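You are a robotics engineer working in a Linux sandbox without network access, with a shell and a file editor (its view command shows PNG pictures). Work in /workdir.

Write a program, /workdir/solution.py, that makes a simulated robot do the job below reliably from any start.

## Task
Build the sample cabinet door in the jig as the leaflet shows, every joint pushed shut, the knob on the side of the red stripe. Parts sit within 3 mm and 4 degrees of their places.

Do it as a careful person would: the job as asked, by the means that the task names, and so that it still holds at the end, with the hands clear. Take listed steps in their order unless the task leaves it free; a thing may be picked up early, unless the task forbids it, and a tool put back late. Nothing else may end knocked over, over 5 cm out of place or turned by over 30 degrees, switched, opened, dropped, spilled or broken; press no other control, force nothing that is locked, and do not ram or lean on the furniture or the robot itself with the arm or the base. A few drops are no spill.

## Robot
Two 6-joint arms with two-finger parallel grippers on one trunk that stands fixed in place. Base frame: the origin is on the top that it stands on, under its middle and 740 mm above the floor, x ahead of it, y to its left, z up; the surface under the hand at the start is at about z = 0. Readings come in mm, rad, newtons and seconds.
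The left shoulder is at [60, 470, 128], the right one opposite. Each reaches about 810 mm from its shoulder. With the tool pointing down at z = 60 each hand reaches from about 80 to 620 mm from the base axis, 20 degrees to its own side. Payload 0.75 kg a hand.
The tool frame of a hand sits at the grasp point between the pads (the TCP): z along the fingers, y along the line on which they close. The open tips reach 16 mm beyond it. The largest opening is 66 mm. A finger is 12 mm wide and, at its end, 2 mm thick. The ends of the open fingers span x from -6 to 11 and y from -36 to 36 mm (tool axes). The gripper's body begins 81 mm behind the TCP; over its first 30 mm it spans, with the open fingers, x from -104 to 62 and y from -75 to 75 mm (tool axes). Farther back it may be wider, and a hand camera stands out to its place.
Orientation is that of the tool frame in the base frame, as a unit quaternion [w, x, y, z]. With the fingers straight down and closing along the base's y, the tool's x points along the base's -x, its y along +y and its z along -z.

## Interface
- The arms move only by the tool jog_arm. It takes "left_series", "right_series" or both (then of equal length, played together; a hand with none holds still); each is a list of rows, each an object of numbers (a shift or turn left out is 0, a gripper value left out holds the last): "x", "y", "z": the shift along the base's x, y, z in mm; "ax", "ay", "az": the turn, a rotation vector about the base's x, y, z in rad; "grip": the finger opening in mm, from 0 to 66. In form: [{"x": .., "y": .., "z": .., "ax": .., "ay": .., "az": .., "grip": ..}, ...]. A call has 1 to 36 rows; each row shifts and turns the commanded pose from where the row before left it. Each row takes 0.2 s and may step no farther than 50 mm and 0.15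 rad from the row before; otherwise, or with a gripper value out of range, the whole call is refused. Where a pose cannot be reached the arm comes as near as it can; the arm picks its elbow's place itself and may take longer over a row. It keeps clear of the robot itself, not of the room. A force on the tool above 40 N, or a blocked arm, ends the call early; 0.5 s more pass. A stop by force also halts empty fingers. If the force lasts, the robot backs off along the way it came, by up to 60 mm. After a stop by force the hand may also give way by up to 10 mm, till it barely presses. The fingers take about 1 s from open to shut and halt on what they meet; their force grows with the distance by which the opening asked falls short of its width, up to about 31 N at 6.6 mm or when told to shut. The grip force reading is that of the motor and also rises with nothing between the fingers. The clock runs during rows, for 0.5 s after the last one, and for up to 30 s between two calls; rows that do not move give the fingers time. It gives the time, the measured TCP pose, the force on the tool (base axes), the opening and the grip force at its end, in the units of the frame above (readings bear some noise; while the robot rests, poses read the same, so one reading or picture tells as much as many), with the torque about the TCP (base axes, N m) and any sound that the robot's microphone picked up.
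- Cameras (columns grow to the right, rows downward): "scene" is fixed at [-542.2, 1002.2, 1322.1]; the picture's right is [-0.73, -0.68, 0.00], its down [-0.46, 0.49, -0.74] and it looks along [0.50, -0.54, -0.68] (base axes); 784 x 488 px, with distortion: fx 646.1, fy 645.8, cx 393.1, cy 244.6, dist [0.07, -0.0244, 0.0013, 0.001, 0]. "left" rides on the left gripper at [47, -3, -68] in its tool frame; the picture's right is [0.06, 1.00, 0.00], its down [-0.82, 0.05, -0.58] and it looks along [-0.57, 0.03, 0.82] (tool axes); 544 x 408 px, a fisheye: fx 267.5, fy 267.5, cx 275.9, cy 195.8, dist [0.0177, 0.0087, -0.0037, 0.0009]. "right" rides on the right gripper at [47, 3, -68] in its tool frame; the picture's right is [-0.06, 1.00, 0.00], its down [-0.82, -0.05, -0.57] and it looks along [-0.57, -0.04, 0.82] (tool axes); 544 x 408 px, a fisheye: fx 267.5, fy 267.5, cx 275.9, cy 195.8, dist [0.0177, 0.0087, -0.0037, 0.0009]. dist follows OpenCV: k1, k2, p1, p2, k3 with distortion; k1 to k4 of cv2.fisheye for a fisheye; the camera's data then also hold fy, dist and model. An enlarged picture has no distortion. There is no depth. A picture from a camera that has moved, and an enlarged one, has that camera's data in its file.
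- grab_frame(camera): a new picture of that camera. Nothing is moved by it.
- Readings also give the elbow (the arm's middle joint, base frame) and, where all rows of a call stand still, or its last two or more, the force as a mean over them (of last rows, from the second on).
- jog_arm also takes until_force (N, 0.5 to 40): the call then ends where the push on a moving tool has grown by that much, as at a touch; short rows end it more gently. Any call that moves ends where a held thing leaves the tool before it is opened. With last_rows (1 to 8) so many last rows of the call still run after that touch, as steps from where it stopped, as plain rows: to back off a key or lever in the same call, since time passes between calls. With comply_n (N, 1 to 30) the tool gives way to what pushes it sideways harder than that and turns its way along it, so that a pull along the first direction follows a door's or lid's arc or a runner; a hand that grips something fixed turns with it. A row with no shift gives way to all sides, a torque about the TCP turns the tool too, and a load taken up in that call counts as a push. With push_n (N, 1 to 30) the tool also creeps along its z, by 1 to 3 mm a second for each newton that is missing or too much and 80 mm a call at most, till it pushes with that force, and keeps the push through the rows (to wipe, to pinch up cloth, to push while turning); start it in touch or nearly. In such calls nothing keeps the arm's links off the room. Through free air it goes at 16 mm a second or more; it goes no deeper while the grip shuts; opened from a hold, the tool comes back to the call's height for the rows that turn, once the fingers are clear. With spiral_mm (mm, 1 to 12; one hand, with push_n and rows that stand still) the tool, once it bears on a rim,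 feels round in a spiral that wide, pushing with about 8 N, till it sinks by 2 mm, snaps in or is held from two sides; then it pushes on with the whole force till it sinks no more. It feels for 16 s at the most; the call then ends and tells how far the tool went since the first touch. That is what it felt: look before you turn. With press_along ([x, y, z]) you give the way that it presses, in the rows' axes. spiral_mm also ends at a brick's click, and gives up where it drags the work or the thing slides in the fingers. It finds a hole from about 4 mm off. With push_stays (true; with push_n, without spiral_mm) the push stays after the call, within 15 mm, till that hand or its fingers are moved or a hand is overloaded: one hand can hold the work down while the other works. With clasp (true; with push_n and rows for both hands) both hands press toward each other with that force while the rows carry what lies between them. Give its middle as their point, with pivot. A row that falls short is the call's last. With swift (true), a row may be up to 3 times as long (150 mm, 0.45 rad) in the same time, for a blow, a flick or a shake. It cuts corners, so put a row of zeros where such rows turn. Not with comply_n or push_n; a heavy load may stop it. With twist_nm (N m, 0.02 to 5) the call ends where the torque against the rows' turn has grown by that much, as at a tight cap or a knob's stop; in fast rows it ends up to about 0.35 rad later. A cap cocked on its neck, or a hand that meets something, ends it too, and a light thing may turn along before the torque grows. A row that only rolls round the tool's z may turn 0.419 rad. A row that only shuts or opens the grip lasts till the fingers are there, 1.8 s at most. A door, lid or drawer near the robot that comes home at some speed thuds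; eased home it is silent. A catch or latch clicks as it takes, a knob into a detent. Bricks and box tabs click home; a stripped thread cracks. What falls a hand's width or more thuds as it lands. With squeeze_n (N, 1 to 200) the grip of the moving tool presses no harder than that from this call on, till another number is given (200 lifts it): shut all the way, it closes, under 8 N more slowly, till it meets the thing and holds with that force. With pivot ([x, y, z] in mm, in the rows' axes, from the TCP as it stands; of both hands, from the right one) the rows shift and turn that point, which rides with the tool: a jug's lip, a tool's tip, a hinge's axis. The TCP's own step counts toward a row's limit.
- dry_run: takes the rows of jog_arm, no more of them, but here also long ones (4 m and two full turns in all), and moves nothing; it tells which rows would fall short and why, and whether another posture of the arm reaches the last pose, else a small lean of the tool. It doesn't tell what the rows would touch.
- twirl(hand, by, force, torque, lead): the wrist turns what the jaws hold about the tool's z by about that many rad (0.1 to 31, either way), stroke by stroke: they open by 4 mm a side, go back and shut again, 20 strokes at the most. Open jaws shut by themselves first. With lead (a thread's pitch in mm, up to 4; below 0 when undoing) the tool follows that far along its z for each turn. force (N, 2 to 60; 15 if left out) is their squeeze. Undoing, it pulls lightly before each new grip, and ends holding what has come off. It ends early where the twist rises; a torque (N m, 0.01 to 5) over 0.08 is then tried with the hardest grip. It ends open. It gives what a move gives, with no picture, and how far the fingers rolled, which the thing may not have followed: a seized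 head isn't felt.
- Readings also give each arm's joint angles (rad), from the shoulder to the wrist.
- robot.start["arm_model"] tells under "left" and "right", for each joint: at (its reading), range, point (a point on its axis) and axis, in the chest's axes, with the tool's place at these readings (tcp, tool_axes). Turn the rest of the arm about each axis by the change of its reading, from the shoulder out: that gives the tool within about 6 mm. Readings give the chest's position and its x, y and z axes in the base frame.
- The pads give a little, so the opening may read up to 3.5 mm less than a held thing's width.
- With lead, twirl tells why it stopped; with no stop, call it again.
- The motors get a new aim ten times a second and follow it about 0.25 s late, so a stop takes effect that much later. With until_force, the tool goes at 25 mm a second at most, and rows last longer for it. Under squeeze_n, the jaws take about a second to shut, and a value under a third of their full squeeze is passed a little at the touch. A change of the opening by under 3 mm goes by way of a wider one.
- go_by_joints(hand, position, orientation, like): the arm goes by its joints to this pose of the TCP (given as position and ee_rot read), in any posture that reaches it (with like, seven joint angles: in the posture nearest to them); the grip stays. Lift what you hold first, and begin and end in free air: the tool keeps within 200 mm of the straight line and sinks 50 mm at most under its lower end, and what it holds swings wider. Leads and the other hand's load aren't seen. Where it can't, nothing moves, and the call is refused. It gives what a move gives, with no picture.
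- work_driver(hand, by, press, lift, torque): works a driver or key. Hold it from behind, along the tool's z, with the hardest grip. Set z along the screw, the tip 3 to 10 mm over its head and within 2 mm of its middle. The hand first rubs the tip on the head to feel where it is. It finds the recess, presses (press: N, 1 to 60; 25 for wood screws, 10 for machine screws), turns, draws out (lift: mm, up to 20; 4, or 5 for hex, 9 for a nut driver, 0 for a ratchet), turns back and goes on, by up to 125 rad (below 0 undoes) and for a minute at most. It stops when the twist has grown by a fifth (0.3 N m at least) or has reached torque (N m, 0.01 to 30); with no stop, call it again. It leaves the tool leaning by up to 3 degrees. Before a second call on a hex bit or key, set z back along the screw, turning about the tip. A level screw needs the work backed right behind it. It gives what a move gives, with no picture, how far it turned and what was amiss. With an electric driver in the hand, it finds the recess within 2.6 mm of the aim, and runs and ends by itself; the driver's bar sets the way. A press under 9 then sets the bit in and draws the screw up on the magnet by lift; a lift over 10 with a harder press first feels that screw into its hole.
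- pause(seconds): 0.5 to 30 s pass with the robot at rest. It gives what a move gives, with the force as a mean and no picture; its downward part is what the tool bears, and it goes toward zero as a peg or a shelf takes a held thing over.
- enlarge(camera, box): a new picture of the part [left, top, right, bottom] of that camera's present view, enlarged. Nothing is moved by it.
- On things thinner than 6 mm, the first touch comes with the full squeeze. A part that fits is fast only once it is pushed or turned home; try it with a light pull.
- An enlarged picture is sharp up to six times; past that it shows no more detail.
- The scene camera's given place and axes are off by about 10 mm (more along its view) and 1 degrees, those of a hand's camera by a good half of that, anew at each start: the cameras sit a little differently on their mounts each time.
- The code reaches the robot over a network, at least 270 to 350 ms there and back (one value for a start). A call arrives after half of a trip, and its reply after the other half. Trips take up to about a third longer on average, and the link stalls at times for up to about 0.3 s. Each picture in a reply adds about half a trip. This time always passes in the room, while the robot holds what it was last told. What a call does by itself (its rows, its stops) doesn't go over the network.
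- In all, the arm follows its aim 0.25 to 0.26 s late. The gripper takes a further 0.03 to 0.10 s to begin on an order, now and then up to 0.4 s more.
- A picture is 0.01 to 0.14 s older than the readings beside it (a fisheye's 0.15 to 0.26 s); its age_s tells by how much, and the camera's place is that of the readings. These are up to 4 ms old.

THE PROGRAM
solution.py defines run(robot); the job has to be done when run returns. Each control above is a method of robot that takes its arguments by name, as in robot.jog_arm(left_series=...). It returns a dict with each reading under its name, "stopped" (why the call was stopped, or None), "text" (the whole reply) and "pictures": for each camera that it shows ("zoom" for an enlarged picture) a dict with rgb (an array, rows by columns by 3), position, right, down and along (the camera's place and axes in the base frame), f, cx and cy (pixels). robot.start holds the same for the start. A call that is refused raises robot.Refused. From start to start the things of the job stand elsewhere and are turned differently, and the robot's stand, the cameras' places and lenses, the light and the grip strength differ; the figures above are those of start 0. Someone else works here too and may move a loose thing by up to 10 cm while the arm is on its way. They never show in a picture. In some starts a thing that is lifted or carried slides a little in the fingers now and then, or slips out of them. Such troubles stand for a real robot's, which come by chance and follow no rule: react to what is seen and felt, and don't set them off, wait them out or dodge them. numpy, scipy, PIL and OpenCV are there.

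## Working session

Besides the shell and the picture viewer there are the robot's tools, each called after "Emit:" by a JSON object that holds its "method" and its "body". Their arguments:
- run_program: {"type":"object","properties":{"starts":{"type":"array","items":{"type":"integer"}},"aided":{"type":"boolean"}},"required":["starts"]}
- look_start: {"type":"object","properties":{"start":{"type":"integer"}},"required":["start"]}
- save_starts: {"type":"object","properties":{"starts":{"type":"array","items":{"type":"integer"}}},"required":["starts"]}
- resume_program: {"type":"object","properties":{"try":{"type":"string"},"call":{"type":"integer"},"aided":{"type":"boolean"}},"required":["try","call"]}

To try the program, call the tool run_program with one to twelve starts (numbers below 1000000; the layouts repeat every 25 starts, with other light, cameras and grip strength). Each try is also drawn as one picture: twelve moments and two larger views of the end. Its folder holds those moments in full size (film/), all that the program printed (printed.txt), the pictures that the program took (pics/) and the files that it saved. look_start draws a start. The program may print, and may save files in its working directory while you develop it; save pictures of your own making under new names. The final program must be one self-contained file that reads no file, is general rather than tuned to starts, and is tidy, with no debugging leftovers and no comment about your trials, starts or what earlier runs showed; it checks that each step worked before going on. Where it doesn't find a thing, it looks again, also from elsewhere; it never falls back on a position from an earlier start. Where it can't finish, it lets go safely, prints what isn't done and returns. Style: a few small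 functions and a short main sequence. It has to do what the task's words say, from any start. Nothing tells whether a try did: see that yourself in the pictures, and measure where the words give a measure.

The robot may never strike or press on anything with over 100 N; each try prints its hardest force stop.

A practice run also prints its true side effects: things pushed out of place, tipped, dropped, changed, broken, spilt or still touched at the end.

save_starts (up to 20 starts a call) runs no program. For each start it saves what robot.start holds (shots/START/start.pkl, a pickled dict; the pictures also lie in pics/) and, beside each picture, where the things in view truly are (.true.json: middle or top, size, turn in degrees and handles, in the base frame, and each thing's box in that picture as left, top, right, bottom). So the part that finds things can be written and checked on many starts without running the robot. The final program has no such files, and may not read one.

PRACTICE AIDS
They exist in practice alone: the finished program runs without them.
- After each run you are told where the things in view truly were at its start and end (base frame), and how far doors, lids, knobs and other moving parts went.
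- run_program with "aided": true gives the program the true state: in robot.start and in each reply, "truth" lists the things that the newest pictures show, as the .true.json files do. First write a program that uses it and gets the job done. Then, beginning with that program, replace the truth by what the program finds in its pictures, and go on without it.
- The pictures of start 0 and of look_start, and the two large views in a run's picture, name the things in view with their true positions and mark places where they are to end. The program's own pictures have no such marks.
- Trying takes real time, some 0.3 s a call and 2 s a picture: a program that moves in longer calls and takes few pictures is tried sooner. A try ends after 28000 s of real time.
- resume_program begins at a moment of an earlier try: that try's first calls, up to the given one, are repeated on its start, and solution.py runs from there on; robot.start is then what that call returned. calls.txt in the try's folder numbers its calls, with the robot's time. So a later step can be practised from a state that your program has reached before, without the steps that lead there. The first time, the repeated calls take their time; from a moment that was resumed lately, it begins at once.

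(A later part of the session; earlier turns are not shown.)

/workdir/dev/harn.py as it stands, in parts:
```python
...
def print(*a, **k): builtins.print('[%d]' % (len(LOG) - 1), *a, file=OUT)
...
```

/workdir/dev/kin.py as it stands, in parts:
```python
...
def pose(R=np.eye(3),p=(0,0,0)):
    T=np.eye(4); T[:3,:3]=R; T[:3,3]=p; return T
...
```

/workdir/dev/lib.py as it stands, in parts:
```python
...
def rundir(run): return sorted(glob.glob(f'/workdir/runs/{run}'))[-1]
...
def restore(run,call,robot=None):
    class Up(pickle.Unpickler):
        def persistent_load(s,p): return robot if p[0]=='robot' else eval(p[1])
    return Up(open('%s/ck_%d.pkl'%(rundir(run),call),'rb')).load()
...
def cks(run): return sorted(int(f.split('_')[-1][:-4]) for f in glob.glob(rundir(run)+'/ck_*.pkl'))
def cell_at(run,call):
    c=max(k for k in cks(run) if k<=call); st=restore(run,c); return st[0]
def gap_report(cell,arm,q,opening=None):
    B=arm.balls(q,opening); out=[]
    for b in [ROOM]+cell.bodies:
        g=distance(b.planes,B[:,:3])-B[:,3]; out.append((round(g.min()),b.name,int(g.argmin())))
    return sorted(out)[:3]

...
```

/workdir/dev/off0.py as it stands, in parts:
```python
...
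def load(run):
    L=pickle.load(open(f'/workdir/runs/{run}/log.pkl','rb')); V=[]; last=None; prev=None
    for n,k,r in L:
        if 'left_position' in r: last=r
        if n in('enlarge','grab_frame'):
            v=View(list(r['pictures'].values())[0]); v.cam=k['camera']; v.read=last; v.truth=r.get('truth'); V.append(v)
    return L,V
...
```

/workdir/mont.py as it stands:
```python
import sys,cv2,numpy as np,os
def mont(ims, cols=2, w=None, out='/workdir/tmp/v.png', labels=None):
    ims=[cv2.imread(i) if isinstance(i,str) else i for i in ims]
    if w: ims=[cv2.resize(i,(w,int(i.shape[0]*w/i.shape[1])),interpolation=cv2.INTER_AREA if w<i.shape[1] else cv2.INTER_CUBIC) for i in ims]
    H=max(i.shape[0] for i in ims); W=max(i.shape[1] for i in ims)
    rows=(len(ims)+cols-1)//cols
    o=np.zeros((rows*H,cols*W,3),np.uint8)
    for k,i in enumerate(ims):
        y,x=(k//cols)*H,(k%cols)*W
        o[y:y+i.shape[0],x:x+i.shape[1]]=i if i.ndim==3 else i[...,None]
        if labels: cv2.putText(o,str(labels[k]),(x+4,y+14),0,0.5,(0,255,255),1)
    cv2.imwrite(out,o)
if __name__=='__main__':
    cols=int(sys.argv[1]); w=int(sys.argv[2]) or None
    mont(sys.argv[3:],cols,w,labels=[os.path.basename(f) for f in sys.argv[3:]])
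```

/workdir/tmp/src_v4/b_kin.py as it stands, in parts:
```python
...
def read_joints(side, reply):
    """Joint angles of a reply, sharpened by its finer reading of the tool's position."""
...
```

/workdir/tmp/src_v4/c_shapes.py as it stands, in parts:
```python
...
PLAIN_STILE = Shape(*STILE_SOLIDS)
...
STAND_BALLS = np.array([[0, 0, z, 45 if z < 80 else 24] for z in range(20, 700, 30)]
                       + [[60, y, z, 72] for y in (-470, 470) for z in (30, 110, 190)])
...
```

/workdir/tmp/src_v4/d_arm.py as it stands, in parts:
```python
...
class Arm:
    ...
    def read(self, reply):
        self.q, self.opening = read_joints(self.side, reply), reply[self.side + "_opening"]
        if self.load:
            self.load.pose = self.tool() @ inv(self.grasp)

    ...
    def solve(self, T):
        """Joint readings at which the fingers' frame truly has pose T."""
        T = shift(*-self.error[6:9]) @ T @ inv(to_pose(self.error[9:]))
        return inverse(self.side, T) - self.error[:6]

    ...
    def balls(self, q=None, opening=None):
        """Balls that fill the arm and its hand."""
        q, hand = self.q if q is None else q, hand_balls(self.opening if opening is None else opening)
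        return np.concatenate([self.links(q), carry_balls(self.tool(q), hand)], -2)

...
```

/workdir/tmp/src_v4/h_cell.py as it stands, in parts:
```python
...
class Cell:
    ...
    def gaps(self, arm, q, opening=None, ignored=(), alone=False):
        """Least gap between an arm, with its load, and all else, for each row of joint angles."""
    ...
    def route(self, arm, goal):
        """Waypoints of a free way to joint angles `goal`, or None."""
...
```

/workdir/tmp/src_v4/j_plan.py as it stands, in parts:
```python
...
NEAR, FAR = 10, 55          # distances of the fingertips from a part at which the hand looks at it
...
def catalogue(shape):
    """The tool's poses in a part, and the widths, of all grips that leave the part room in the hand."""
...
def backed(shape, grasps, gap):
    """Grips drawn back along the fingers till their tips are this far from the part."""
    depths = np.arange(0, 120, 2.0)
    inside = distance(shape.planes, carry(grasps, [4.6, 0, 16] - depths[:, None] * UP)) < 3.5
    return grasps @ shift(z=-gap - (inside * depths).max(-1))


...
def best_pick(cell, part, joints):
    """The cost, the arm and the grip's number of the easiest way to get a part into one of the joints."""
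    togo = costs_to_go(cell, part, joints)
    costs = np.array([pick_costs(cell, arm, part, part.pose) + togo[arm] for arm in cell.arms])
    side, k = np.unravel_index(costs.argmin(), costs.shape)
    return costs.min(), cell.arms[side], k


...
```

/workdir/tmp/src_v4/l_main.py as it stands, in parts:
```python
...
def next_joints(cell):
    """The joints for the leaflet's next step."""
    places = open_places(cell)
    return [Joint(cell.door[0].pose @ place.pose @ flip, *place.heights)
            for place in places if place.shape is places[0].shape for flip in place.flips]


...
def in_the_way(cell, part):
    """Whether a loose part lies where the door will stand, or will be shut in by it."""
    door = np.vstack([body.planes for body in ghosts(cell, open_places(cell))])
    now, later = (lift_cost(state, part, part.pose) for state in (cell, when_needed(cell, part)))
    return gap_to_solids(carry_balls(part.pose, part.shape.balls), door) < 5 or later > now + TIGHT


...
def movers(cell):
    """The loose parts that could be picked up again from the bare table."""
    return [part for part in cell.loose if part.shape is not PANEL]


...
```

Emit:
{"method": "run_program", "body": {"starts": [112,113,114,115,116,117,118,119,120,121,122,123], "aided": true}}

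```text
start 112: the program ran to its end; ended at 1030 s after 380 calls; force stops 0; side effects: none; picture: runs/019_start112/film.png
truly, at the start (base frame, mm): plain stile middle [395.0, 176.0, 20.0], turned 102.0 degrees; knob stile middle [141.0, 169.0, 20.0], turned 114.0 degrees; end rail middle [534.0, 415.0, 10.0], turned -139.0 degrees; end rail middle [365.0, 592.0, 10.0], turned -178.0 degrees; middle rail middle [272.0, 628.0, 10.0], turned -6.0 degrees; door panel middle [182.0, -126.0, 72.0], turned -91.0 degrees; door panel middle [272.0, -127.0, 72.0], turned -91.0 degrees; dome middle [385.0, -472.0, 18.0], turned 180.0 degrees; seedling plug middle [305.0, -472.0, 33.0], turned -40.0 degrees; dome middle [385.0, -389.0, 18.0], turned 180.0 degrees; dome middle [385.0, -555.0, 18.0], turned 180.0 degrees; seedling plug middle [305.0, -389.0, 33.0], turned 10.0 degrees; seedling plug middle [305.0, -555.0, 33.0], turned -90.0 degrees; plant basket middle [225.0, -472.0, 25.0], turned -90.0 degrees; plant basket middle [225.0, -389.0, 25.0], turned -90.0 degrees; plant basket middle [225.0, -555.0, 25.0], turned -90.0 degrees
truly, at the end (base frame, mm): plain stile middle [310.0, 130.0, 32.0], turned 90.0 degrees; knob stile middle [141.0, 169.0, 20.0], turned 114.0 degrees; end rail middle [534.0, 415.0, 10.0], turned -139.0 degrees; end rail middle [246.0, 408.0, 33.0], turned 62.0 degrees; middle rail middle [272.0, 628.0, 10.0], turned -6.0 degrees; door panel middle [182.0, -126.0, 72.0], turned -91.0 degrees; door panel middle [272.0, -127.0, 72.0], turned -91.0 degrees; seedling plug middle [305.0, -389.0, 33.0], turned 10.0 degrees; seedling plug middle [305.0, -472.0, 33.0], turned -40.0 degrees; plant basket middle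 [225.0, -389.0, 25.0], turned -90.0 degrees; rail holder middle [325.0, 420.0, 12.0], turned -90.0 degrees; dome middle [385.0, -389.0, 18.0], turned 180.0 degrees; plant basket middle [225.0, -472.0, 25.0], turned -90.0 degrees; dome middle [385.0, -472.0, 18.0], turned 180.0 degrees; seedling plug middle [305.0, -555.0, 33.0], turned -90.0 degrees; dome middle [385.0, -555.0, 18.0], turned 180.0 degrees

start 113: the program ran to its end; ended at 3904 s after 1484 calls; force stops 0; side effects: none; picture: runs/019_start113/film.png
truly, at the start (base frame, mm): plain stile middle [428.0, -37.0, 20.0], turned 102.0 degrees; knob stile middle [117.0, 164.0, 20.0], turned 87.0 degrees; end rail middle [391.0, 188.0, 10.0], turned 102.0 degrees; end rail middle [225.0, 114.0, 10.0], turned 150.0 degrees; middle rail middle [217.0, 356.0, 10.0], turned -85.0 degrees; door panel middle [212.0, -329.0, 72.0], turned -127.0 degrees; door panel middle [283.0, -384.0, 72.0], turned -127.0 degrees; rail holder middle [325.0, 270.0, 12.0], turned -90.0 degrees; door leaflet middle [606.0, 68.0, 133.0], turned -88.0 degrees; panel holder middle [249.0, -358.0, 13.0], turned -127.0 degrees
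truly, at the end (base frame, mm): plain stile middle [310.0, -20.0, 32.0], turned 90.0 degrees; knob stile middle [300.0, -20.0, 192.0], turned -90.0 degrees; end rail middle [310.0, 110.0, 112.0], turned -91.0 degrees; end rail middle [309.0, -149.0, 112.0], turned 90.0 degrees; middle rail middle [310.0, -19.0, 112.0], turned 90.0 degrees; door panel middle [310.0, 46.0, 112.0], turned -90.0 degrees; door panel middle [310.0, -84.0, 112.0], turned 90.0 degrees; panel holder middle [249.0, -358.0, 13.0], turned -127.0 degrees; seedling plug middle [305.0, -539.0, 33.0], turned 10.0 degrees; dome middle [385.0, -539.0, 18.0], turned 180.0 degrees; rail holder middle [325.0, 270.0, 12.0], turned -90.0 degrees; seedling plug middle [305.0, -622.0, 33.0], turned -40.0 degrees; dome middle [385.0, -622.0, 18.0], turned 180.0 degrees

start 114: the program ran to its end; ended at 1475 s after 674 calls; force stops 0; side effects: none; picture: runs/019_start114/film.png
truly, at the start (base frame, mm): plain stile middle [221.0, -27.0, 20.0], turned -96.0 degrees; knob stile middle [127.0, 63.0, 20.0], turned 96.0 degrees; end rail middle [312.0, 438.0, 10.0], turned -128.0 degrees; end rail middle [404.0, 174.0, 10.0], turned -14.0 degrees; middle rail middle [48.0, 226.0, 10.0], turned 5.0 degrees; door panel middle [308.0, -316.0, 72.0], turned -79.0 degrees; door panel middle [397.0, -298.0, 72.0], turned -79.0 degrees; rail holder middle [325.0, 320.0, 12.0], turned -90.0 degrees; door leaflet middle [619.0, 13.0, 133.0], turned -89.0 degrees; panel holder middle [355.0, -307.0, 13.0], turned -79.0 degrees
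truly, at the end (base frame, mm): plain stile middle [310.0, 30.0, 32.0], turned -90.0 degrees; knob stile middle [301.0, 30.0, 192.0], turned -90.0 degrees; end rail middle [311.0, 160.0, 112.0], turned -90.0 degrees; end rail middle [310.0, -100.0, 112.0], turned 90.0 degrees; middle rail middle [310.0, 30.0, 112.0], turned 90.0 degrees; door panel middle [311.0, 95.0, 112.0], turned -90.0 degrees; door panel middle [310.0, -34.0, 112.0], turned -90.0 degrees; seedling plug middle [305.0, -489.0, 33.0], turned 10.0 degrees; plant basket middle [225.0, -489.0, 25.0], turned -90.0 degrees; rail holder middle [325.0, 320.0, 12.0], turned -90.0 degrees; dome middle [385.0, -489.0, 18.0], turned 180.0 degrees; panel holder middle [355.0, -307.0, 13.0], turned -79.0 degrees; seedling plug middle [305.0, -572.0, 33.0], turned -40.0 degrees; plant basket middle [225.0, -572.0, 25.0], turned -90.0 degrees; dome middle [385.0, -572.0, 18.0], turned 180.0 degrees; seedling plug middle [305.0, -655.0, 33.0], turned -90.0 degrees

start 115: the program ran to its end; ended at 2387 s after 628 calls; force stops 0; side effects: none; picture: runs/019_start115/film.png
truly, at the start (base frame, mm): plain stile middle [390.0, -162.0, 20.0], turned -86.0 degrees; knob stile middle [151.0, 97.0, 20.0], turned -90.0 degrees; end rail middle [15.0, 255.0, 10.0], turned 82.0 degrees; end rail middle [456.0, 170.0, 10.0], turned -17.0 degrees; middle rail middle [527.0, 412.0, 10.0], turned 53.0 degrees; door panel middle [203.0, -293.0, 72.0], turned -72.0 degrees; door panel middle [289.0, -266.0, 72.0], turned -72.0 degrees; rail holder middle [325.0, 320.0, 12.0], turned -90.0 degrees; panel holder middle [248.0, -279.0, 13.0], turned -72.0 degrees; door leaflet middle [614.0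, 82.0, 133.0], turned -90.0 degrees
truly, at the end (base frame, mm): plain stile middle [390.0, -162.0, 20.0], turned -86.0 degrees; knob stile middle [151.0, 97.0, 20.0], turned -90.0 degrees; end rail middle [15.0, 255.0, 10.0], turned 82.0 degrees; end rail middle [456.0, 170.0, 10.0], turned -17.0 degrees; middle rail middle [527.0, 412.0, 10.0], turned 53.0 degrees; door panel middle [203.0, -293.0, 72.0], turned -72.0 degrees; door panel middle [289.0, -266.0, 72.0], turned -72.0 degrees; seedling plug middle [305.0, -489.0, 33.0], turned 10.0 degrees; plant basket middle [225.0, -489.0, 25.0], turned -90.0 degrees; dome middle [385.0, -489.0, 18.0], turned 180.0 degrees; panel holder middle [248.0, -279.0, 13.0], turned -72.0 degrees; rail holder middle [325.0, 320.0, 12.0], turned -90.0 degrees; seedling plug middle [305.0, -572.0, 33.0], turned -40.0 degrees; plant basket middle [225.0, -572.0, 25.0], turned -90.0 degrees; dome middle [385.0, -572.0, 18.0], turned 180.0 degrees; seedling plug middle [305.0, -655.0, 33.0], turned -90.0 degrees

start 116: the program ran to its end; ended at 1892 s after 810 calls; force stops 0; side effects: none; picture: runs/019_start116/film.png
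truly, at the start (base frame, mm): plain stile middle [421.0, -51.0, 20.0], turned -117.0 degrees; knob stile middle [224.0, -59.0, 20.0], turned -85.0 degrees; end rail middle [105.0, 50.0, 10.0], turned -161.0 degrees; end rail middle [409.0, 141.0, 10.0], turned -180.0 degrees; middle rail middle [537.0, 261.0, 10.0], turned -75.0 degrees; door panel middle [402.0, -282.0, 72.0], turned -92.0 degrees; door panel middle [492.0, -285.0, 72.0], turned -92.0 degrees; panel holder middle [449.0, -283.0, 13.0], turned -92.0 degrees; rail holder middle [341.0, 266.0, 12.0], turned -85.0 degrees; door leaflet middle [616.0, 24.0, 133.0], turned -89.0 degrees; seedling plug middle [305.0, -489.0, 33.0], turned 10.0 degrees; dome middle [385.0, -489.0, 18.0], turned 180.0 degrees; plant basket middle [225.0, -489.0, 25.0], turned -90.0 degrees
truly, at the end (base frame, mm): plain stile middle [310.0, 30.0, 32.0], turned -90.0 degrees; knob stile middle [300.0, 31.0, 192.0], turned -90.0 degrees; end rail middle [310.0, 161.0, 112.0], turned -90.0 degrees; end rail middle [310.0, -100.0, 112.0], turned 90.0 degrees; middle rail middle [310.0, 31.0, 112.0], turned -90.0 degrees; door panel middle [310.0, 96.0, 112.0], turned -90.0 degrees; door panel middle [310.0, -34.0, 112.0], turned -90.0 degrees; seedling plug middle [305.0, -489.0, 33.0], turned 10.0 degrees; plant basket middle [225.0, -489.0, 25.0], turned -90.0 degrees; dome middle [385.0, -489.0, 18.0], turned 180.0 degrees; rail holder middle [341.0, 266.0, 12.0], turned -85.0 degrees; seedling plug middle [305.0, -572.0, 33.0], turned -40.0 degrees; dome middle [385.0, -572.0, 18.0], turned 180.0 degrees; panel holder middle [449.0, -283.0, 13.0], turned -92.0 degrees; seedling plug middle [305.0, -655.0, 33.0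], turned -90.0 degrees; dome middle [385.0, -655.0, 18.0], turned 180.0 degrees

start 117: the program ran to its end; ended at 1484 s after 692 calls; force stops 0; side effects: none; picture: runs/019_start117/film.png
truly, at the start (base frame, mm): plain stile middle [422.0, 3.0, 20.0], turned 89.0 degrees; knob stile middle [185.0, -4.0, 20.0], turned 63.0 degrees; end rail middle [270.0, 447.0, 10.0], turned 120.0 degrees; end rail middle [517.0, 400.0, 10.0], turned -88.0 degrees; middle rail middle [478.0, 116.0, 10.0], turned 161.0 degrees; door panel middle [156.0, -235.0, 72.0], turned -100.0 degrees; door panel middle [245.0, -251.0, 72.0], turned -100.0 degrees; rail holder middle [325.0, 320.0, 12.0], turned -90.0 degrees; panel holder middle [202.0, -244.0, 13.0], turned -100.0 degrees; door leaflet middle [618.0, 32.0, 133.0], turned -90.0 degrees
truly, at the end (base frame, mm): plain stile middle [310.0, 30.0, 32.0], turned 90.0 degrees; knob stile middle [185.0, -4.0, 20.0], turned 63.0 degrees; end rail middle [310.0, 161.0, 112.0], turned -90.0 degrees; end rail middle [309.0, -99.0, 112.0], turned 90.0 degrees; middle rail middle [310.0, 31.0, 112.0], turned -90.0 degrees; door panel middle [270.0, -401.0, 52.0], turned 104.0 degrees; door panel middle [310.0, -33.0, 112.0], turned -90.0 degrees; rail holder middle [325.0, 320.0, 12.0], turned -90.0 degrees; seedling plug middle [305.0, -489.0, 33.0], turned 10.0 degrees; plant basket middle [225.0, -489.0, 25.0], turned -90.0 degrees; dome middle [385.0, -489.0, 18.0], turned 180.0 degrees; seedling plug middle [305.0, -572.0, 33.0], turned -40.0 degrees; plant basket middle [225.0, -572.0, 25.0], turned -90.0 degrees; panel holder middle [202.0, -244.0, 13.0], turned -100.0 degrees; dome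 middle [385.0, -572.0, 18.0], turned 180.0 degrees; seedling plug middle [305.0, -655.0, 33.0], turned -90.0 degrees

start 118: the program ran to its end; ended at 1518 s after 678 calls; force stops 0; side effects: none; picture: runs/019_start118/film.png
truly, at the start (base frame, mm): plain stile middle [416.0, -95.0, 20.0], turned -111.0 degrees; knob stile middle [165.0, -149.0, 20.0], turned 64.0 degrees; end rail middle [375.0, 136.0, 10.0], turned -91.0 degrees; end rail middle [150.0, 145.0, 10.0], turned -172.0 degrees; middle rail middle [214.0, 330.0, 10.0], turned 139.0 degrees; door panel middle [338.0, -384.0, 72.0], turned -60.0 degrees; door panel middle [416.0, -340.0, 72.0], turned -60.0 degrees; rail holder middle [325.0, 220.0, 12.0], turned -90.0 degrees; door leaflet middle [604.0, 0.0, 133.0], turned -91.0 degrees; panel holder middle [379.0, -361.0, 13.0], turned -60.0 degrees
truly, at the end (base frame, mm): plain stile middle [310.0, -70.0, 32.0], turned -90.0 degrees; knob stile middle [301.0, -69.0, 192.0], turned -90.0 degrees; end rail middle [311.0, 61.0, 112.0], turned -90.0 degrees; end rail middle [311.0, -199.0, 112.0], turned 90.0 degrees; middle rail middle [311.0, -69.0, 112.0], turned -90.0 degrees; door panel middle [311.0, -4.0, 112.0], turned 90.0 degrees; door panel middle [311.0, -133.0, 112.0], turned 90.0 degrees; panel holder middle [379.0, -361.0, 13.0], turned -60.0 degrees; seedling plug middle [305.0, -589.0, 33.0], turned 10.0 degrees; plant basket middle [225.0, -589.0, 25.0], turned -90.0 degrees; rail holder middle [325.0, 220.0, 12.0], turned -90.0 degrees; dome middle [385.0, -589.0, 18.0], turned 180.0 degrees; seedling plug middle [305.0, -672.0, 33.0], turned -40.0 degrees

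start 119: the program ran to its end; ended at 707 s after 220 calls; force stops 0; side effects: none; picture: runs/019_start119/film.png
truly, at the start (base frame, mm): plain stile middle [119.0, -121.0, 20.0], turned 89.0 degrees; knob stile middle [438.0, -100.0, 20.0], turned 105.0 degrees; end rail middle [273.0, 405.0, 10.0], turned 9.0 degrees; end rail middle [116.0, 249.0, 10.0], turned 137.0 degrees; middle rail middle [518.0, 222.0, 10.0], turned 175.0 degrees; door panel middle [336.0, -417.0, 72.0], turned -76.0 degrees; door panel middle [423.0, -396.0, 72.0], turned -76.0 degrees; rail holder middle [325.0, 220.0, 12.0], turned -90.0 degrees; panel holder middle [381.0, -406.0, 13.0], turned -76.0 degrees; door leaflet middle [612.0, -100.0, 133.0], turned -89.0 degrees
truly, at the end (base frame, mm): plain stile middle [99.0, -121.0, 10.0], turned 91.0 degrees; knob stile middle [438.0, -100.0, 20.0], turned 105.0 degrees; end rail middle [273.0, 405.0, 10.0], turned 9.0 degrees; end rail middle [116.0, 249.0, 10.0], turned 137.0 degrees; middle rail middle [518.0, 222.0, 10.0], turned 175.0 degrees; door panel middle [336.0, -417.0, 72.0], turned -76.0 degrees; door panel middle [423.0, -396.0, 72.0], turned -76.0 degrees; rail holder middle [325.0, 220.0, 12.0], turned -90.0 degrees

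start 120: the program ran to its end; ended at 1702 s after 735 calls; force stops 0; side effects: none; picture: runs/019_start120/film.png
truly, at the start (base frame, mm): plain stile middle [466.0, -118.0, 20.0], turned 93.0 degrees; knob stile middle [95.0, -23.0, 20.0], turned 94.0 degrees; end rail middle [380.0, 58.0, 16.0], turned -165.0 degrees; end rail middle [384.0, 266.0, 10.0], turned 3.0 degrees; middle rail middle [378.0, -87.0, 10.0], turned -180.0 degrees; door panel middle [265.0, -407.0, 72.0], turned -68.0 degrees; door panel middle [348.0, -373.0, 72.0], turned -68.0 degrees; door leaflet middle [609.0, -84.0, 133.0], turned -91.0 degrees; rail holder middle [238.0, 267.0, 12.0], turned -109.0 degrees; panel holder middle [308.0, -389.0, 13.0], turned -68.0 degrees
truly, at the end (base frame, mm): plain stile middle [310.0, -69.0, 32.0], turned -90.0 degrees; knob stile middle [301.0, -69.0, 192.0], turned -90.0 degrees; end rail middle [310.0, -199.0, 112.0], turned 90.0 degrees; end rail middle [311.0, 61.0, 112.0], turned -90.0 degrees; middle rail middle [311.0, -69.0, 112.0], turned 90.0 degrees; door panel middle [311.0, -3.0, 112.0], turned 90.0 degrees; door panel middle [310.0, -134.0, 112.0], turned 90.0 degrees; panel holder middle [308.0, -389.0, 13.0], turned -68.0 degrees; rail holder middle [238.0, 267.0, 12.0], turned -109.0 degrees; seedling plug middle [305.0, -589.0, 33.0], turned 10.0 degrees; plant basket middle [225.0, -589.0, 25.0], turned -90.0 degrees; dome middle [385.0, -589.0, 18.0], turned 180.0 degrees; seedling plug middle [305.0, -672.0, 33.0], turned -40.0 degrees; plant basket middle [225.0, -672.0, 25.0], turned -90.0 degrees

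start 121: the program ran to its end; ended at 2808 s after 777 calls; force stops 0; side effects: none; picture: runs/019_start121/film.png
truly, at the start (base frame, mm): plain stile middle [454.0, 190.0, 20.0], turned -89.0 degrees; knob stile middle [226.0, 185.0, 20.0], turned -88.0 degrees; end rail middle [112.0, 154.0, 10.0], turned 39.0 degrees; end rail middle [491.0, 515.0, 10.0], turned -15.0 degrees; middle rail middle [95.0, 322.0, 10.0], turned 94.0 degrees; door panel middle [221.0, -70.0, 72.0], turned -102.0 degrees; door panel middle [309.0, -89.0, 72.0], turned -102.0 degrees; dome middle [385.0, -455.0, 18.0], turned 180.0 degrees; seedling plug middle [305.0, -455.0, 33.0], turned -90.0 degrees; dome middle [385.0, -372.0, 18.0], turned 180.0 degrees; seedling plug middle [305.0, -372.0, 33.0], turned -40.0 degrees; plant basket middle [225.0, -455.0, 25.0], turned -90.0 degrees; dome middle [385.0, -289.0, 18.0], turned 180.0 degrees; plant basket middle [225.0, -372.0, 25.0], turned -90.0 degrees; seedling plug middle [305.0, -289.0, 33.0], turned 10.0 degrees; plant basket middle [225.0, -289.0, 25.0], turned -90.0 degrees
truly, at the end (base frame, mm): plain stile middle [454.0, 190.0, 20.0], turned -89.0 degrees; knob stile middle [226.0, 185.0, 20.0], turned -88.0 degrees; end rail middle [112.0, 154.0, 10.0], turned 39.0 degrees; end rail middle [491.0, 515.0, 10.0], turned -15.0 degrees; middle rail middle [95.0, 322.0, 10.0], turned 94.0 degrees; door panel middle [221.0, -70.0, 72.0], turned -102.0 degrees; door panel middle [309.0, -89.0, 72.0], turned -102.0 degrees; seedling plug middle [305.0, -372.0, 33.0], turned -40.0 degrees; seedling plug middle [305.0, -455.0, 33.0], turned -90.0 degrees; plant basket middle [225.0,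 -372.0, 25.0], turned -90.0 degrees; plant basket middle [225.0, -455.0, 25.0], turned -90.0 degrees; seedling plug middle [305.0, -289.0, 33.0], turned 10.0 degrees; dome middle [385.0, -372.0, 18.0], turned 180.0 degrees; dome middle [385.0, -455.0, 18.0], turned 180.0 degrees; plant basket middle [225.0, -289.0, 25.0], turned -90.0 degrees; dome middle [385.0, -289.0, 18.0], turned 180.0 degrees

start 122: the program ran to its end; ended at 1587 s after 674 calls; force stops 0; side effects: none; picture: runs/019_start122/film.png
truly, at the start (base frame, mm): plain stile middle [372.0, -60.0, 20.0], turned -76.0 degrees; knob stile middle [109.0, 72.0, 20.0], turned -95.0 degrees; end rail middle [425.0, 191.0, 10.0], turned 157.0 degrees; end rail middle [370.0, 402.0, 10.0], turned -71.0 degrees; middle rail middle [458.0, 316.0, 10.0], turned -134.0 degrees; door panel middle [195.0, -376.0, 72.0], turned -57.0 degrees; door panel middle [267.0, -329.0, 72.0], turned -57.0 degrees; dome middle [335.0, -539.0, 18.0], turned 180.0 degrees; seedling plug middle [255.0, -539.0, 33.0], turned 10.0 degrees; dome middle [335.0, -622.0, 18.0], turned 180.0 degrees; rail holder middle [275.0, 270.0, 12.0], turned -90.0 degrees; seedling plug middle [255.0, -622.0, 33.0], turned -40.0 degrees; door leaflet middle [564.0, -20.0, 133.0], turned -90.0 degrees; panel holder middle [231.0, -353.0, 13.0], turned -57.0 degrees; plant basket middle [183.0, -543.0, 25.0], turned -90.0 degrees; dome middle [335.0, -705.0, 18.0], turned 180.0 degrees
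truly, at the end (base frame, mm): plain stile middle [260.0, -20.0, 32.0], turned 90.0 degrees; knob stile middle [250.0, -21.0, 192.0], turned -90.0 degrees; end rail middle [260.0, -151.0, 112.0], turned 89.0 degrees; end rail middle [260.0, 109.0, 112.0], turned -91.0 degrees; middle rail middle [260.0, -21.0, 112.0], turned -90.0 degrees; door panel middle [260.0, 43.0, 112.0], turned 90.0 degrees; door panel middle [260.0, -86.0, 112.0], turned 90.0 degrees; panel holder middle [231.0, -353.0, 13.0], turned -57.0 degrees; seedling plug middle [255.0, -539.0, 33.0], turned 10.0 degrees; rail holder middle [275.0, 270.0, 12.0], turned -90.0 degrees; dome middle [335.0, -539.0, 18.0], turned 180.0 degrees; plant basket middle [183.0, -543.0, 25.0], turned -90.0 degrees; seedling plug middle [255.0, -622.0, 33.0], turned -40.0 degrees; dome middle [335.0, -622.0, 18.0], turned 180.0 degrees

start 123: the program ran to its end; ended at 2014 s after 806 calls; force stops 0; side effects: none; picture: runs/019_start123/film.png
truly, at the start (base frame, mm): plain stile middle [437.0, -149.0, 20.0], turned -89.0 degrees; knob stile middle [220.0, 91.0, 20.0], turned 17.0 degrees; end rail middle [328.0, 374.0, 10.0], turned -19.0 degrees; end rail middle [450.0, 78.0, 10.0], turned -31.0 degrees; middle rail middle [373.0, 261.0, 10.0], turned -9.0 degrees; door panel middle [251.0, -362.0, 72.0], turned -83.0 degrees; door panel middle [340.0, -351.0, 72.0], turned -83.0 degrees; rail holder middle [205.0, 222.0, 12.0], turned -86.0 degrees; panel holder middle [297.0, -356.0, 13.0], turned -83.0 degrees; door leaflet middle [614.0, -70.0, 133.0], turned -90.0 degrees
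truly, at the end (base frame, mm): plain stile middle [310.0, -70.0, 32.0], turned 90.0 degrees; knob stile middle [300.0, -69.0, 192.0], turned -90.0 degrees; end rail middle [310.0, 60.0, 112.0], turned -90.0 degrees; end rail middle [309.0, -200.0, 112.0], turned 90.0 degrees; middle rail middle [309.0, -70.0, 112.0], turned -90.0 degrees; door panel middle [309.0, -5.0, 112.0], turned 90.0 degrees; door panel middle [310.0, -135.0, 112.0], turned -90.0 degrees; panel holder middle [297.0, -356.0, 13.0], turned -83.0 degrees; seedling plug middle [305.0, -589.0, 33.0], turned 10.0 degrees; plant basket middle [225.0, -589.0, 25.0], turned -90.0 degrees; rail holder middle [205.0, 222.0, 12.0], turned -86.0 degrees; dome middle [385.0, -589.0, 18.0], turned 180.0 degrees; seedling plug middle [305.0, -672.0, 33.0], turned -40.0 degrees
```

```bash
cd /workdir; python dev/sum.py '019*' | cut -c1-1500
```

```text
019_start112 [130] sight end rail 0.03 0.07 | [130] sight end rail 0.2 0.12 | [130] Trouble: the end rail is not where it was. | [215] sight end rail 0.42 0.3 | [215] Trouble: the end rail is not where it was. | [219] find_in_hand end rail 0.44 0.41 | [219] find_in_hand end rail 0.42 0.21 | [219] find_in_hand end rail 0.43 0.21 | [221] find_in_hand end rail 0.45 0.4 | [221] find_in_hand end rail 0.41 0.21 | [221] find_in_hand end rail 0.39 0.35 | [224] find_in_hand end rail 0.34 0.32 | [224] find_in_hand end rail 0.37 0.33 | [224] find_in_hand end rail 0.37 0.33 | [224] Trouble: the end rail is not to be seen in the hand. | [229] find_in_hand end rail 0.45 0.41 | [229] find_in_hand end rail 0.42 0.21 | [229] find_in_hand end rail 0.47 0.42 | [231] find_in_hand end rail 0.44 0.4 | [231] find_in_hand end rail 0.43 0.22 | [231] find_in_hand end rail 0.38 0.21 |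 [233] find_in_hand end rail 0.43 0.35 | [233] find_in_hand end rail 0.41 0.33 | [233] find_in_hand end rail 0.38 0.29 | [233] Trouble: the end rail is not to be seen in the hand. | [237] find_in_hand end rail 0.44 0.39 | [237] find_in_hand end rail 0.42 0.2 | [237] find_in_hand end rail 0.38 0.23 | [239] find_in_hand end rail 0.5 0.49 | [241] find_in_hand end rail 0.42 0.38 | [241] find_in_hand end rail 0.43 0.23 | [241] find_in_hand end rail 0.41 0.38 | [241] Trouble: the end rail is not to be seen in the hand. | [245] find_in_hand end rail 0.41 0.41 | [245] find_in_hand end rail 0.38 0.2 | [245] find_in_hand end rail 0.
019_start113 [242] pick end rail 0.46 0.42 | [305] STOP stopped in row 10 (left hand): the held thing left the tool; the commanded pose is now the measured | [305] Trouble: the middle rail slipped out of the fingers. | [579] Trouble: the panel has left its place. | [649] Trouble: the panel has left its place. | [653] put aside knob stile | [735] STOP stopped in row 9 (right hand): the held thing left the tool; the commanded pose is now the measured | [735] Trouble: the knob stile slipped out of the fingers. | [824] Trouble: the panel has left its place. | [830] put aside knob stile | [925] Trouble: the panel has left its place. | [930] put aside knob stile | [1039] Trouble: the panel has left its place. | [1045] put aside knob stile | [1113] sight panel 0.48 0.51 | [1115] sight panel 0.5 0.5 | [1129] Trouble: the panel slipped out of the fingers. | [1199] Trouble: the panel slipped out of the fingers. | [1251] sight panel 0.5 0.49 | [1265] Trouble: the panel slipped out of the fingers. | [1484] END sim 3903.9 cpu 203
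019_start114 [674] END sim 1474.9 cpu 94
019_start115 [66] EVENT ['right hand out of reach, approached as far as the arm can'] | [66] Trouble: right hand out of reach, approached as far as the arm can. | [127] EVENT ['right hand out of reach, approached as far as the arm can'] | [127] Trouble: right hand out of reach, approached as far as the arm can. | [132] EVENT ['right hand out of reach, approached as far as the arm can'] | [132] Trouble: right hand out of reach, approached as far as the arm can. | [135] EVENT ['right hand out of reach, approached as far as the arm can'] | [135] Trouble: right hand out of reach, approached as far as the arm can. | [193] EVENT ['right hand out of reach, approached as far as the arm can'] | [193] Trouble: right hand out of reach, approached as far as the arm can. | [254] EVENT ['right hand out of reach, approached as far as the arm can'] | [254] Trouble: right hand out of reach, approached as far as the arm can. | [315] EVENT ['right hand out of reach, approached as far as the arm can'] | [315] Trouble: right hand out of reach, approached as far as the arm can. | [376] EVENT ['right hand out of reach, approached as far as the arm can'] | [376] Trouble: right hand out of reach, approached as far as the arm can. | [438] EVENT ['right hand out of reach, approached as far as the arm can'] | [438] Trouble: right hand out of reach, approached as far as the arm can. | [500] EVENT ['right hand out of reach, approached as far as the arm can'] | [500] Trouble: right hand out of reach, appro
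019_start116 [68] put aside knob stile | [72] sight knob stile 0.15 0.2 | [72] sight knob stile 0.32 0.34 | [72] Trouble: the knob stile is not where it was. | [337]   back 0.01 | [436] pick middle rail 0.48 0.3 | [810] END sim 1891.8 cpu 124
019_start117 [574] pick panel 0.41 0.6 | [577] EVENT ['left hand out of reach, approached as far as the arm can'] | [577] Trouble: left hand out of reach, approached as far as the arm can. | [580] EVENT ['left hand out of reach, approached as far as the arm can'] | [580] Trouble: left hand out of reach, approached as far as the arm can. | [583] EVENT ['left hand out of reach, approached as far as the arm can'] | [583] Trouble: left hand out of reach, approached as far as the arm can. | [586] EVENT ['left hand out of reach, approached as far as the arm can'] | [586] Trouble: left hand out of reach, approached as far as the arm can. | [589] EVENT ['left hand out of reach, approached as far as the arm can'] | [589] Trouble: left hand out of reach, approached as far as the arm can. | [592] EVENT ['left hand out of reach, approached as far as the arm can'] | [592] Trouble: left hand out of reach, approached as far as the arm can. | [595] EVENT ['left hand out of reach, approached as far as the arm can'] | [595] Trouble: left hand out of reach, approached as far as the arm can. | [598] EVENT ['left hand out of reach, approached as far as the arm can'] | [598] Trouble: left hand out of reach, approached as far as the arm can. | [601] EVENT ['left hand out of reach, approached as far as the arm can'] | [601] Trouble: left hand out of reach, approached as far as the arm can. | [604] EVENT ['left hand out of reach, approached as far as the arm can'] | [604] Trouble: left hand out of re
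019_start118 [678] END sim 1517.9 cpu 93
019_start119 [83] STOP stopped in row 14 (right hand): the held thing left the tool; the commanded pose is now the measured | [83] Trouble: the plain stile slipped out of the fingers. | [134] EVENT ['right hand out of reach, approached as far as the arm can'] | [134] Trouble: right hand out of reach, approached as far as the arm can. | [188] EVENT ['right hand out of reach, approached as far as the arm can'] | [188] Trouble: right hand out of reach, approached as far as the arm can. | [192] EVENT ['right hand out of reach, approached as far as the arm can'] | [192] Trouble: right hand out of reach, approached as far as the arm can. | [195] EVENT ['right hand out of reach, approached as far as the arm can'] | [195] Trouble: right hand out of reach, approached as far as the arm can. | [198] EVENT ['right hand out of reach, approached as far as the arm can'] | [198] Trouble: right hand out of reach, approached as far as the arm can. | [201] EVENT ['right hand out of reach, approached as far as the arm can'] | [201] Trouble: right hand out of reach, approached as far as the arm can. | [204] EVENT ['right hand out of reach, approached as far as the arm can'] | [204] Trouble: right hand out of reach, approached as far as the arm can. | [207] EVENT ['right hand out of reach, approached as far as the arm can'] | [207] Trouble: right hand out of reach, approached as far as the arm can. | [210] EVENT ['right hand out of reach, approached as far as the arm can'] | [210] Trouble: right h
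019_start120 [66] put aside middle rail | [215] find_in_hand end rail 0.5 0.46 | [217] find_in_hand end rail 0.5 0.44 | [219] find_in_hand end rail 0.49 0.43 | [219] find_in_hand end rail 0.5 0.47 | [219] Trouble: the end rail is not to be seen in the hand. | [735] END sim 1702.1 cpu 103
019_start121 [69] put aside knob stile | [69] Trouble: there is no room to put the knob stile down. | [135] put aside knob stile | [135] Trouble: there is no room to put the knob stile down. | [199] put aside knob stile | [199] Trouble: there is no room to put the knob stile down. | [263] put aside knob stile | [263] Trouble: there is no room to put the knob stile down. | [325] put aside knob stile | [325] Trouble: there is no room to put the knob stile down. | [390] put aside knob stile | [390] Trouble: there is no room to put the knob stile down. | [455] put aside knob stile | [455] Trouble: there is no room to put the knob stile down. | [519] put aside knob stile | [519] Trouble: there is no room to put the knob stile down. | [582] put aside knob stile | [582] Trouble: there is no room to put the knob stile down. | [644] put aside knob stile | [644] Trouble: there is no room to put the knob stile down. | [708] put aside knob stile | [708] Trouble: there is no room to put the knob stile down. | [773] put aside knob stile | [773] Trouble: there is no room to put the knob stile down. | [777] Not fitted: plain stile, end rail, end rail, middle rail, panel, panel, knob stile. | [777] END sim 2808.2 cpu 224
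019_start122 [674] END sim 1586.6 cpu 96
019_start123 [158] measure end rail 0.59 0.27 | [291] sight middle rail 0.02 0.05 | [291] sight middle rail 0.16 0.08 | [291] Trouble: the middle rail is not where it was. | [356] STOP stopped in row 9 (left hand): the held thing left the tool; the commanded pose is now the measured  | [356] Trouble: the middle rail slipped out of the fingers. | [694] EVENT ['left hand out of reach, approached as far as the arm can'] | [694] Trouble: left hand out of reach, approached as far as the arm can. | [806] END sim 2014.0 cpu 127
door                 624 [0.15 0.56 0.64 0.7  0.75]
find_in_hand panel   4 [0.55 0.58 0.65 0.66 0.67] [0.49 0.5  0.58 0.64 0.65]
find_in_hand rail    132 [0.25 0.37 0.45 0.69 0.74] [0.18 0.23 0.35 0.63 0.7 ]
find_in_hand stile   7 [0.65 0.68 0.7  0.71 0.71] [0.64 0.66 0.7  0.7  0.71]
grip miss            91 [-2.2  -1.01  0.15  0.79  2.59] [-2.96 -0.96 -0.11  0.82  2.39] [-2.94 -1.51 -0.9   0.25  1.67]
lowered              55 [0.1 0.2 0.9 2.  2.9] [0.   0.2  0.6  1.56 2.2 ] [0.   0.04 0.3  0.9  1.9 ]
measure panel        45 [0.54 0.58 0.68 0.72 0.74] [0.54 0.58 0.65 0.71 0.72]
measure rail         76 [0.59 0.64 0.68 0.72 0.73] [0.27 0.53 0.59 0.69 0.72]
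measure stile        59 [0.64 0.66 0.71 0.73 0.74] [0.54 0.63 0.69 0.72 0.74]
pick panel           16 [0.41 0.61 0.67 0.72 0.73] [0.45 0.52 0.67 0.73 0.75]
pick rail            26 [0.46 0.53 0.66 0.71 0.72] [0.3  0.49 0.62 0.71 0.73]
pick stile           20 [0.57 0.62 0.68 0.72 0.72] [0.57 0.59 0.65 0.7  0.72]
pressed              55 [0.  0.2 0.7 2.  2.6] [0.   0.14 0.7  1.76 3.  ] [0.  0.1 0.4 1.3 2.9]
reach                322 [0. 0. 1. 2. 3.] [0.   0.3  0.74 1.26 1.57] [0.  0.1 0.7 1.7 2.9] [0.   0.14 0.28 0.46 0.79]
sight panel          49 [0.48 0.6  0.72 0.75 0.76] [0.49 0.57 0.69 0.75 0.76]
sight rail           100 [0.02 0.6  0.7  0.73 0.75] [0.05 0.54 0.66 0.72 0.74]
sight stile          50 [0.15 0.67 0.72 0.76 0.77] [0.2  0.6  0.65 0.71 0.72]
```

```bash
cd /workdir && cat > tmp/t42.py <<'E'
exec(open('/workdir/dev/lib.py').read())
for run,calls in (('019_start115',(65,66,127,131,132,135)),('019_start117',(575,576,577,578,579,580)),('019_start119',(133,134,188,191,192)),('019_start123',(693,694))):
    L=pickle.load(open(rundir(run)+'/log.pkl','rb')); print(run)
    for i in calls:
        n,k,r=L[i]
        if n!='jog_arm': print(' ',i,n); continue
        s='left' if 'left_series' in k else 'right'
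        print(' ',i,s,len(k[s+'_series']),np.round(r[s+'_position']),read_joints(s,r),[(x,r[x]) for x in r if 'reach' in x or 'leant' in x])
print(L[694][2]['text'][-500:])
print([(j['range']) for j in L[0][2]['arm_model']['left']['joints']] if 'joints' in L[0][2]['arm_model']['left'] else L[0][2]['arm_model']['left'])
E
python tmp/t42.py
```

```text
019_start115
  65 right 35 [  39. -230.  604.] [ 2.13 -0.33  0.76 -0.6   1.76 -1.79] []
  66 right 35 [-112.  -41.  484.] [ 2.2   0.2   0.65 -0.6   1.59 -1.28] [('right hand out of reach, approached as far as the arm can', "row 17 (row 17: the arm would meet the robot's body; short by 5.0 mm and 0.0 rad)")]
  127 right 25 [  63. -327.  502.] [ 0.9  -0.78  1.35  0.47  1.81  0.4 ] [('right hand out of reach, approached as far as the arm can', "row 7 (row 7: the arm can't take that pose from this posture; short by 10.0 mm and 0.07 rad)")]
  131 left 18 [298. 397. 374.] [-0.29 -0.61  1.71 -0.01  1.5   0.01] []
  132 right 32 [  98. -562.  463.] [-0.09 -0.77  1.35 -0.58  2.21  1.02] [('right hand out of reach, approached as far as the arm can', 'row 29 (row 29: joint 5 at its end (1 is at the shoulder); short by 16.0 mm and 0.14 rad)')]
  135 right 29 [ 129. -501.  450.] [-0.03 -0.76  1.35 -0.18  2.2   0.45] [('right hand out of reach, approached as far as the arm can', 'row 17 (row 17: joint 5 at its end (1 is at the shoulder); short by 9.0 mm and 0.105 rad)')]
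019_start117
  575 left 27 [260. 577. 417.] [-0.1  -0.51  1.55  0.72  1.86  0.72] []
  576 left 27 [ 19. 164. 664.] [-2.33 -0.24  1.3   1.95  1.35  2.1 ] []
  577 left 26 [-99.  50. 536.] [-2.37  0.17  1.18  1.86  1.49  1.98] [('left hand out of reach, approached as far as the arm can', "row 13 (row 13: the arm would meet the robot's body; short by 22.0 mm and 0.035 rad)")]
  578 left 2 [-99.  51. 536.] [-2.37  0.17  1.18  1.86  1.49  1.98] []
  579 right 2 [ 162. -235.  252.] [ 1.21 -0.17  1.71 -0.06  1.87 -0.18] []
  580 left 12 [-99.  50. 536.] [-2.37  0.17  1.18  1.85  1.49  1.98] [('left hand out of reach, approached as far as the arm can', "row 1 (row 1: the arm would meet the robot's body; short by 15.0 mm and 0.035 rad)")]
019_start119
  133 right 29 [  81. -182.  485.] [ 1.48 -0.19  0.9   0.03  1.95  0.67] []
  134 right 28 [ -53. -120.  326.] [ 2.07  0.13  1.12 -0.39  1.98  0.47] [('right hand out of reach, approached as far as the arm can', "row 16 (row 16: the arm would meet the robot's body; short by 28.0 mm and 0.105 rad)")]
  188 right 29 [-55. -89. 193.] [ 2.14  0.4   1.32 -0.61  1.89  0.65] [('right hand out of reach, approached as far as the arm can', "row 6 (row 6: the arm would meet the robot's body; short by 26.0 mm and 0.087 rad)")]
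  191 left 18 [299. 397. 375.] [-0.29 -0.6   1.69 -0.01  1.51  0.01] []
  192 right 20 [-56. -89. 196.] [ 2.14  0.39  1.32 -0.6   1.89  0.65] [('right hand out of reach, approached as far as the arm can', "row 1 (row 1: the arm would meet the robot's body; short by 17.0 mm and 0.035 rad)")]
019_start123
  693 right 19 [ 300. -396.  371.] [ 0.3  -0.6   1.71 -0.    1.49 -0.  ] []
  694 left 25 [182. 406. 458.] [-0.76 -0.83  1.5   0.2   1.77  0.14] [('left hand out of reach, approached as far as the arm can', "row 9 (row 9: the arm can't take that pose from this posture; short by 4.0 mm and 0.017 rad)")]
 posture; short by 4.0 mm and 0.017 rad)
right_position: [299.7, -395.2, 371.4]
right_ee_rot: [0.267, -0.147, 0.952, 0.04]
right_force: [1.8, -1.8, 2.5]
right_moment: [0.01, 0.11, 0.06]
right_opening: 65.8
right_finger_force: 0.1
right_joint angles: [0.305, -0.604, 0.0, 1.714, -0.003, 1.485, -0.002]
right_elbow: [-57.4, -506.7, 407.5]
left joints allow a turn about the tool's z of: [3.316, -3.316]
chest position: [-0.2, -0.1, 127.9]
chest axes: [[1.0, 0.0, 0.0], [0.0, 1.0, 0.0], [0.0, 0.0, 1.0]]
{'at': [0.92869, 0.41661, 0.0, 1.01491, -0.00017, 1.72281, 0.9266], 'range': [[-3.05433, 3.05433], [-1.81514, 1.22173], [0.0, 0.0], [0.03491, 3.10669], [-3.05433, 3.05433], [-1.8326, 2.19911], [-3.05433, 3.05433]], 'point': [[60.0, 470.0, -48.0], [60.0, 470.0, 0.0], [60.0, 470.0, 0.0], [165.3, 329.1, 250.3], [283.9, 170.5, 278.0], [343.2, 91.2, 291.9], [342.4, 92.3, 187.1]], 'axis': [[0.0, 0.0, -1.0], [0.8009, 0.5988, 0.0], [0.0, 0.0, 0.0], [0.8009, 0.5988, 0.0], [-0.593, 0.7931, -0.1387], [0.8009, 0.5989, 0.0001], [0.0076, -0.0104, 0.9999]], 'slides': [False, False, False, False, False, False, False], 'tcp': [341.8, 93.3, 92.2], 'tool_axes': [[-1.0, 0.0014, 0.0068], [0.0015, 0.9999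, 0.0103], [-0.0068, 0.0104, -0.9999]]}
```

```bash
cd /workdir && cat > tmp/t43.py <<'E'
exec(open('/workdir/dev/lib.py').read())
def note(*a): pass
for run,calls in (('019_start115',(66,)),('019_start117',(577,)),('019_start119',(134,188))):
    L=pickle.load(open(rundir(run)+'/log.pkl','rb')); print(run,cks(run))
    for i in calls:
        n,k,r=L[i]; s='left' if 'left_series' in k else 'right'
        cell=cell_at(run,i); arm=[a for a in cell.arms if a.side==s][0]; arm.load=None; arm.read(r)
        B=arm.balls(); d=norm(B[:,None,:3]-STAND_BALLS[:,:3],axis=2)-B[:,None,3]-STAND_BALLS[:,3]; d=d[3:]; j=np.unravel_index(d.argmin(),d.shape)
        print(i,'gap',d.min().round(),B[3+j[0]].round(),j[0]+3,STAND_BALLS[j[1]])
run='019_start115'; cell=restore(run,cks(run)[0])[0]
part=[p for p in cell.loose if p.shape is PLAIN_STILE][0]; J=next_joints(cell)
print([(p.name,in_the_way(cell,p)) for p in movers(cell)])
cost,arm,k=best_pick(cell,part,J); g=catalogue(part.shape)[0][k]; q=arm.solve(part.pose@backed(part.shape,g,FAR)); print(cost,arm.side,arm.q,q,cell.gaps(arm,np.array([arm.q,q])))
P=np.linspace(arm.q,q,12); print(cell.gaps(arm,P))
for p in P[::2]: print(gap_report(cell,arm,p))
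print(cell.unseen.pose[:3,3])
for t in range(3): print(np.array(cell.route(arm,q)))
E
python tmp/t43.py; python mont.py 2 784 runs/019_start115/film/$(ls runs/019_start115/film | head -1) start0/pics/000_scene.png
```

```text
019_start115 []Traceback (most recent call last):
  File "/workdir/tmp/t43.py", line 7, in <module>
    cell=cell_at(run,i); arm=[a for a in cell.arms if a.side==s][0]; arm.load=None; arm.read(r)
  File "<string>", line 120, in cell_at
ValueError: max() iterable argument is empty
```

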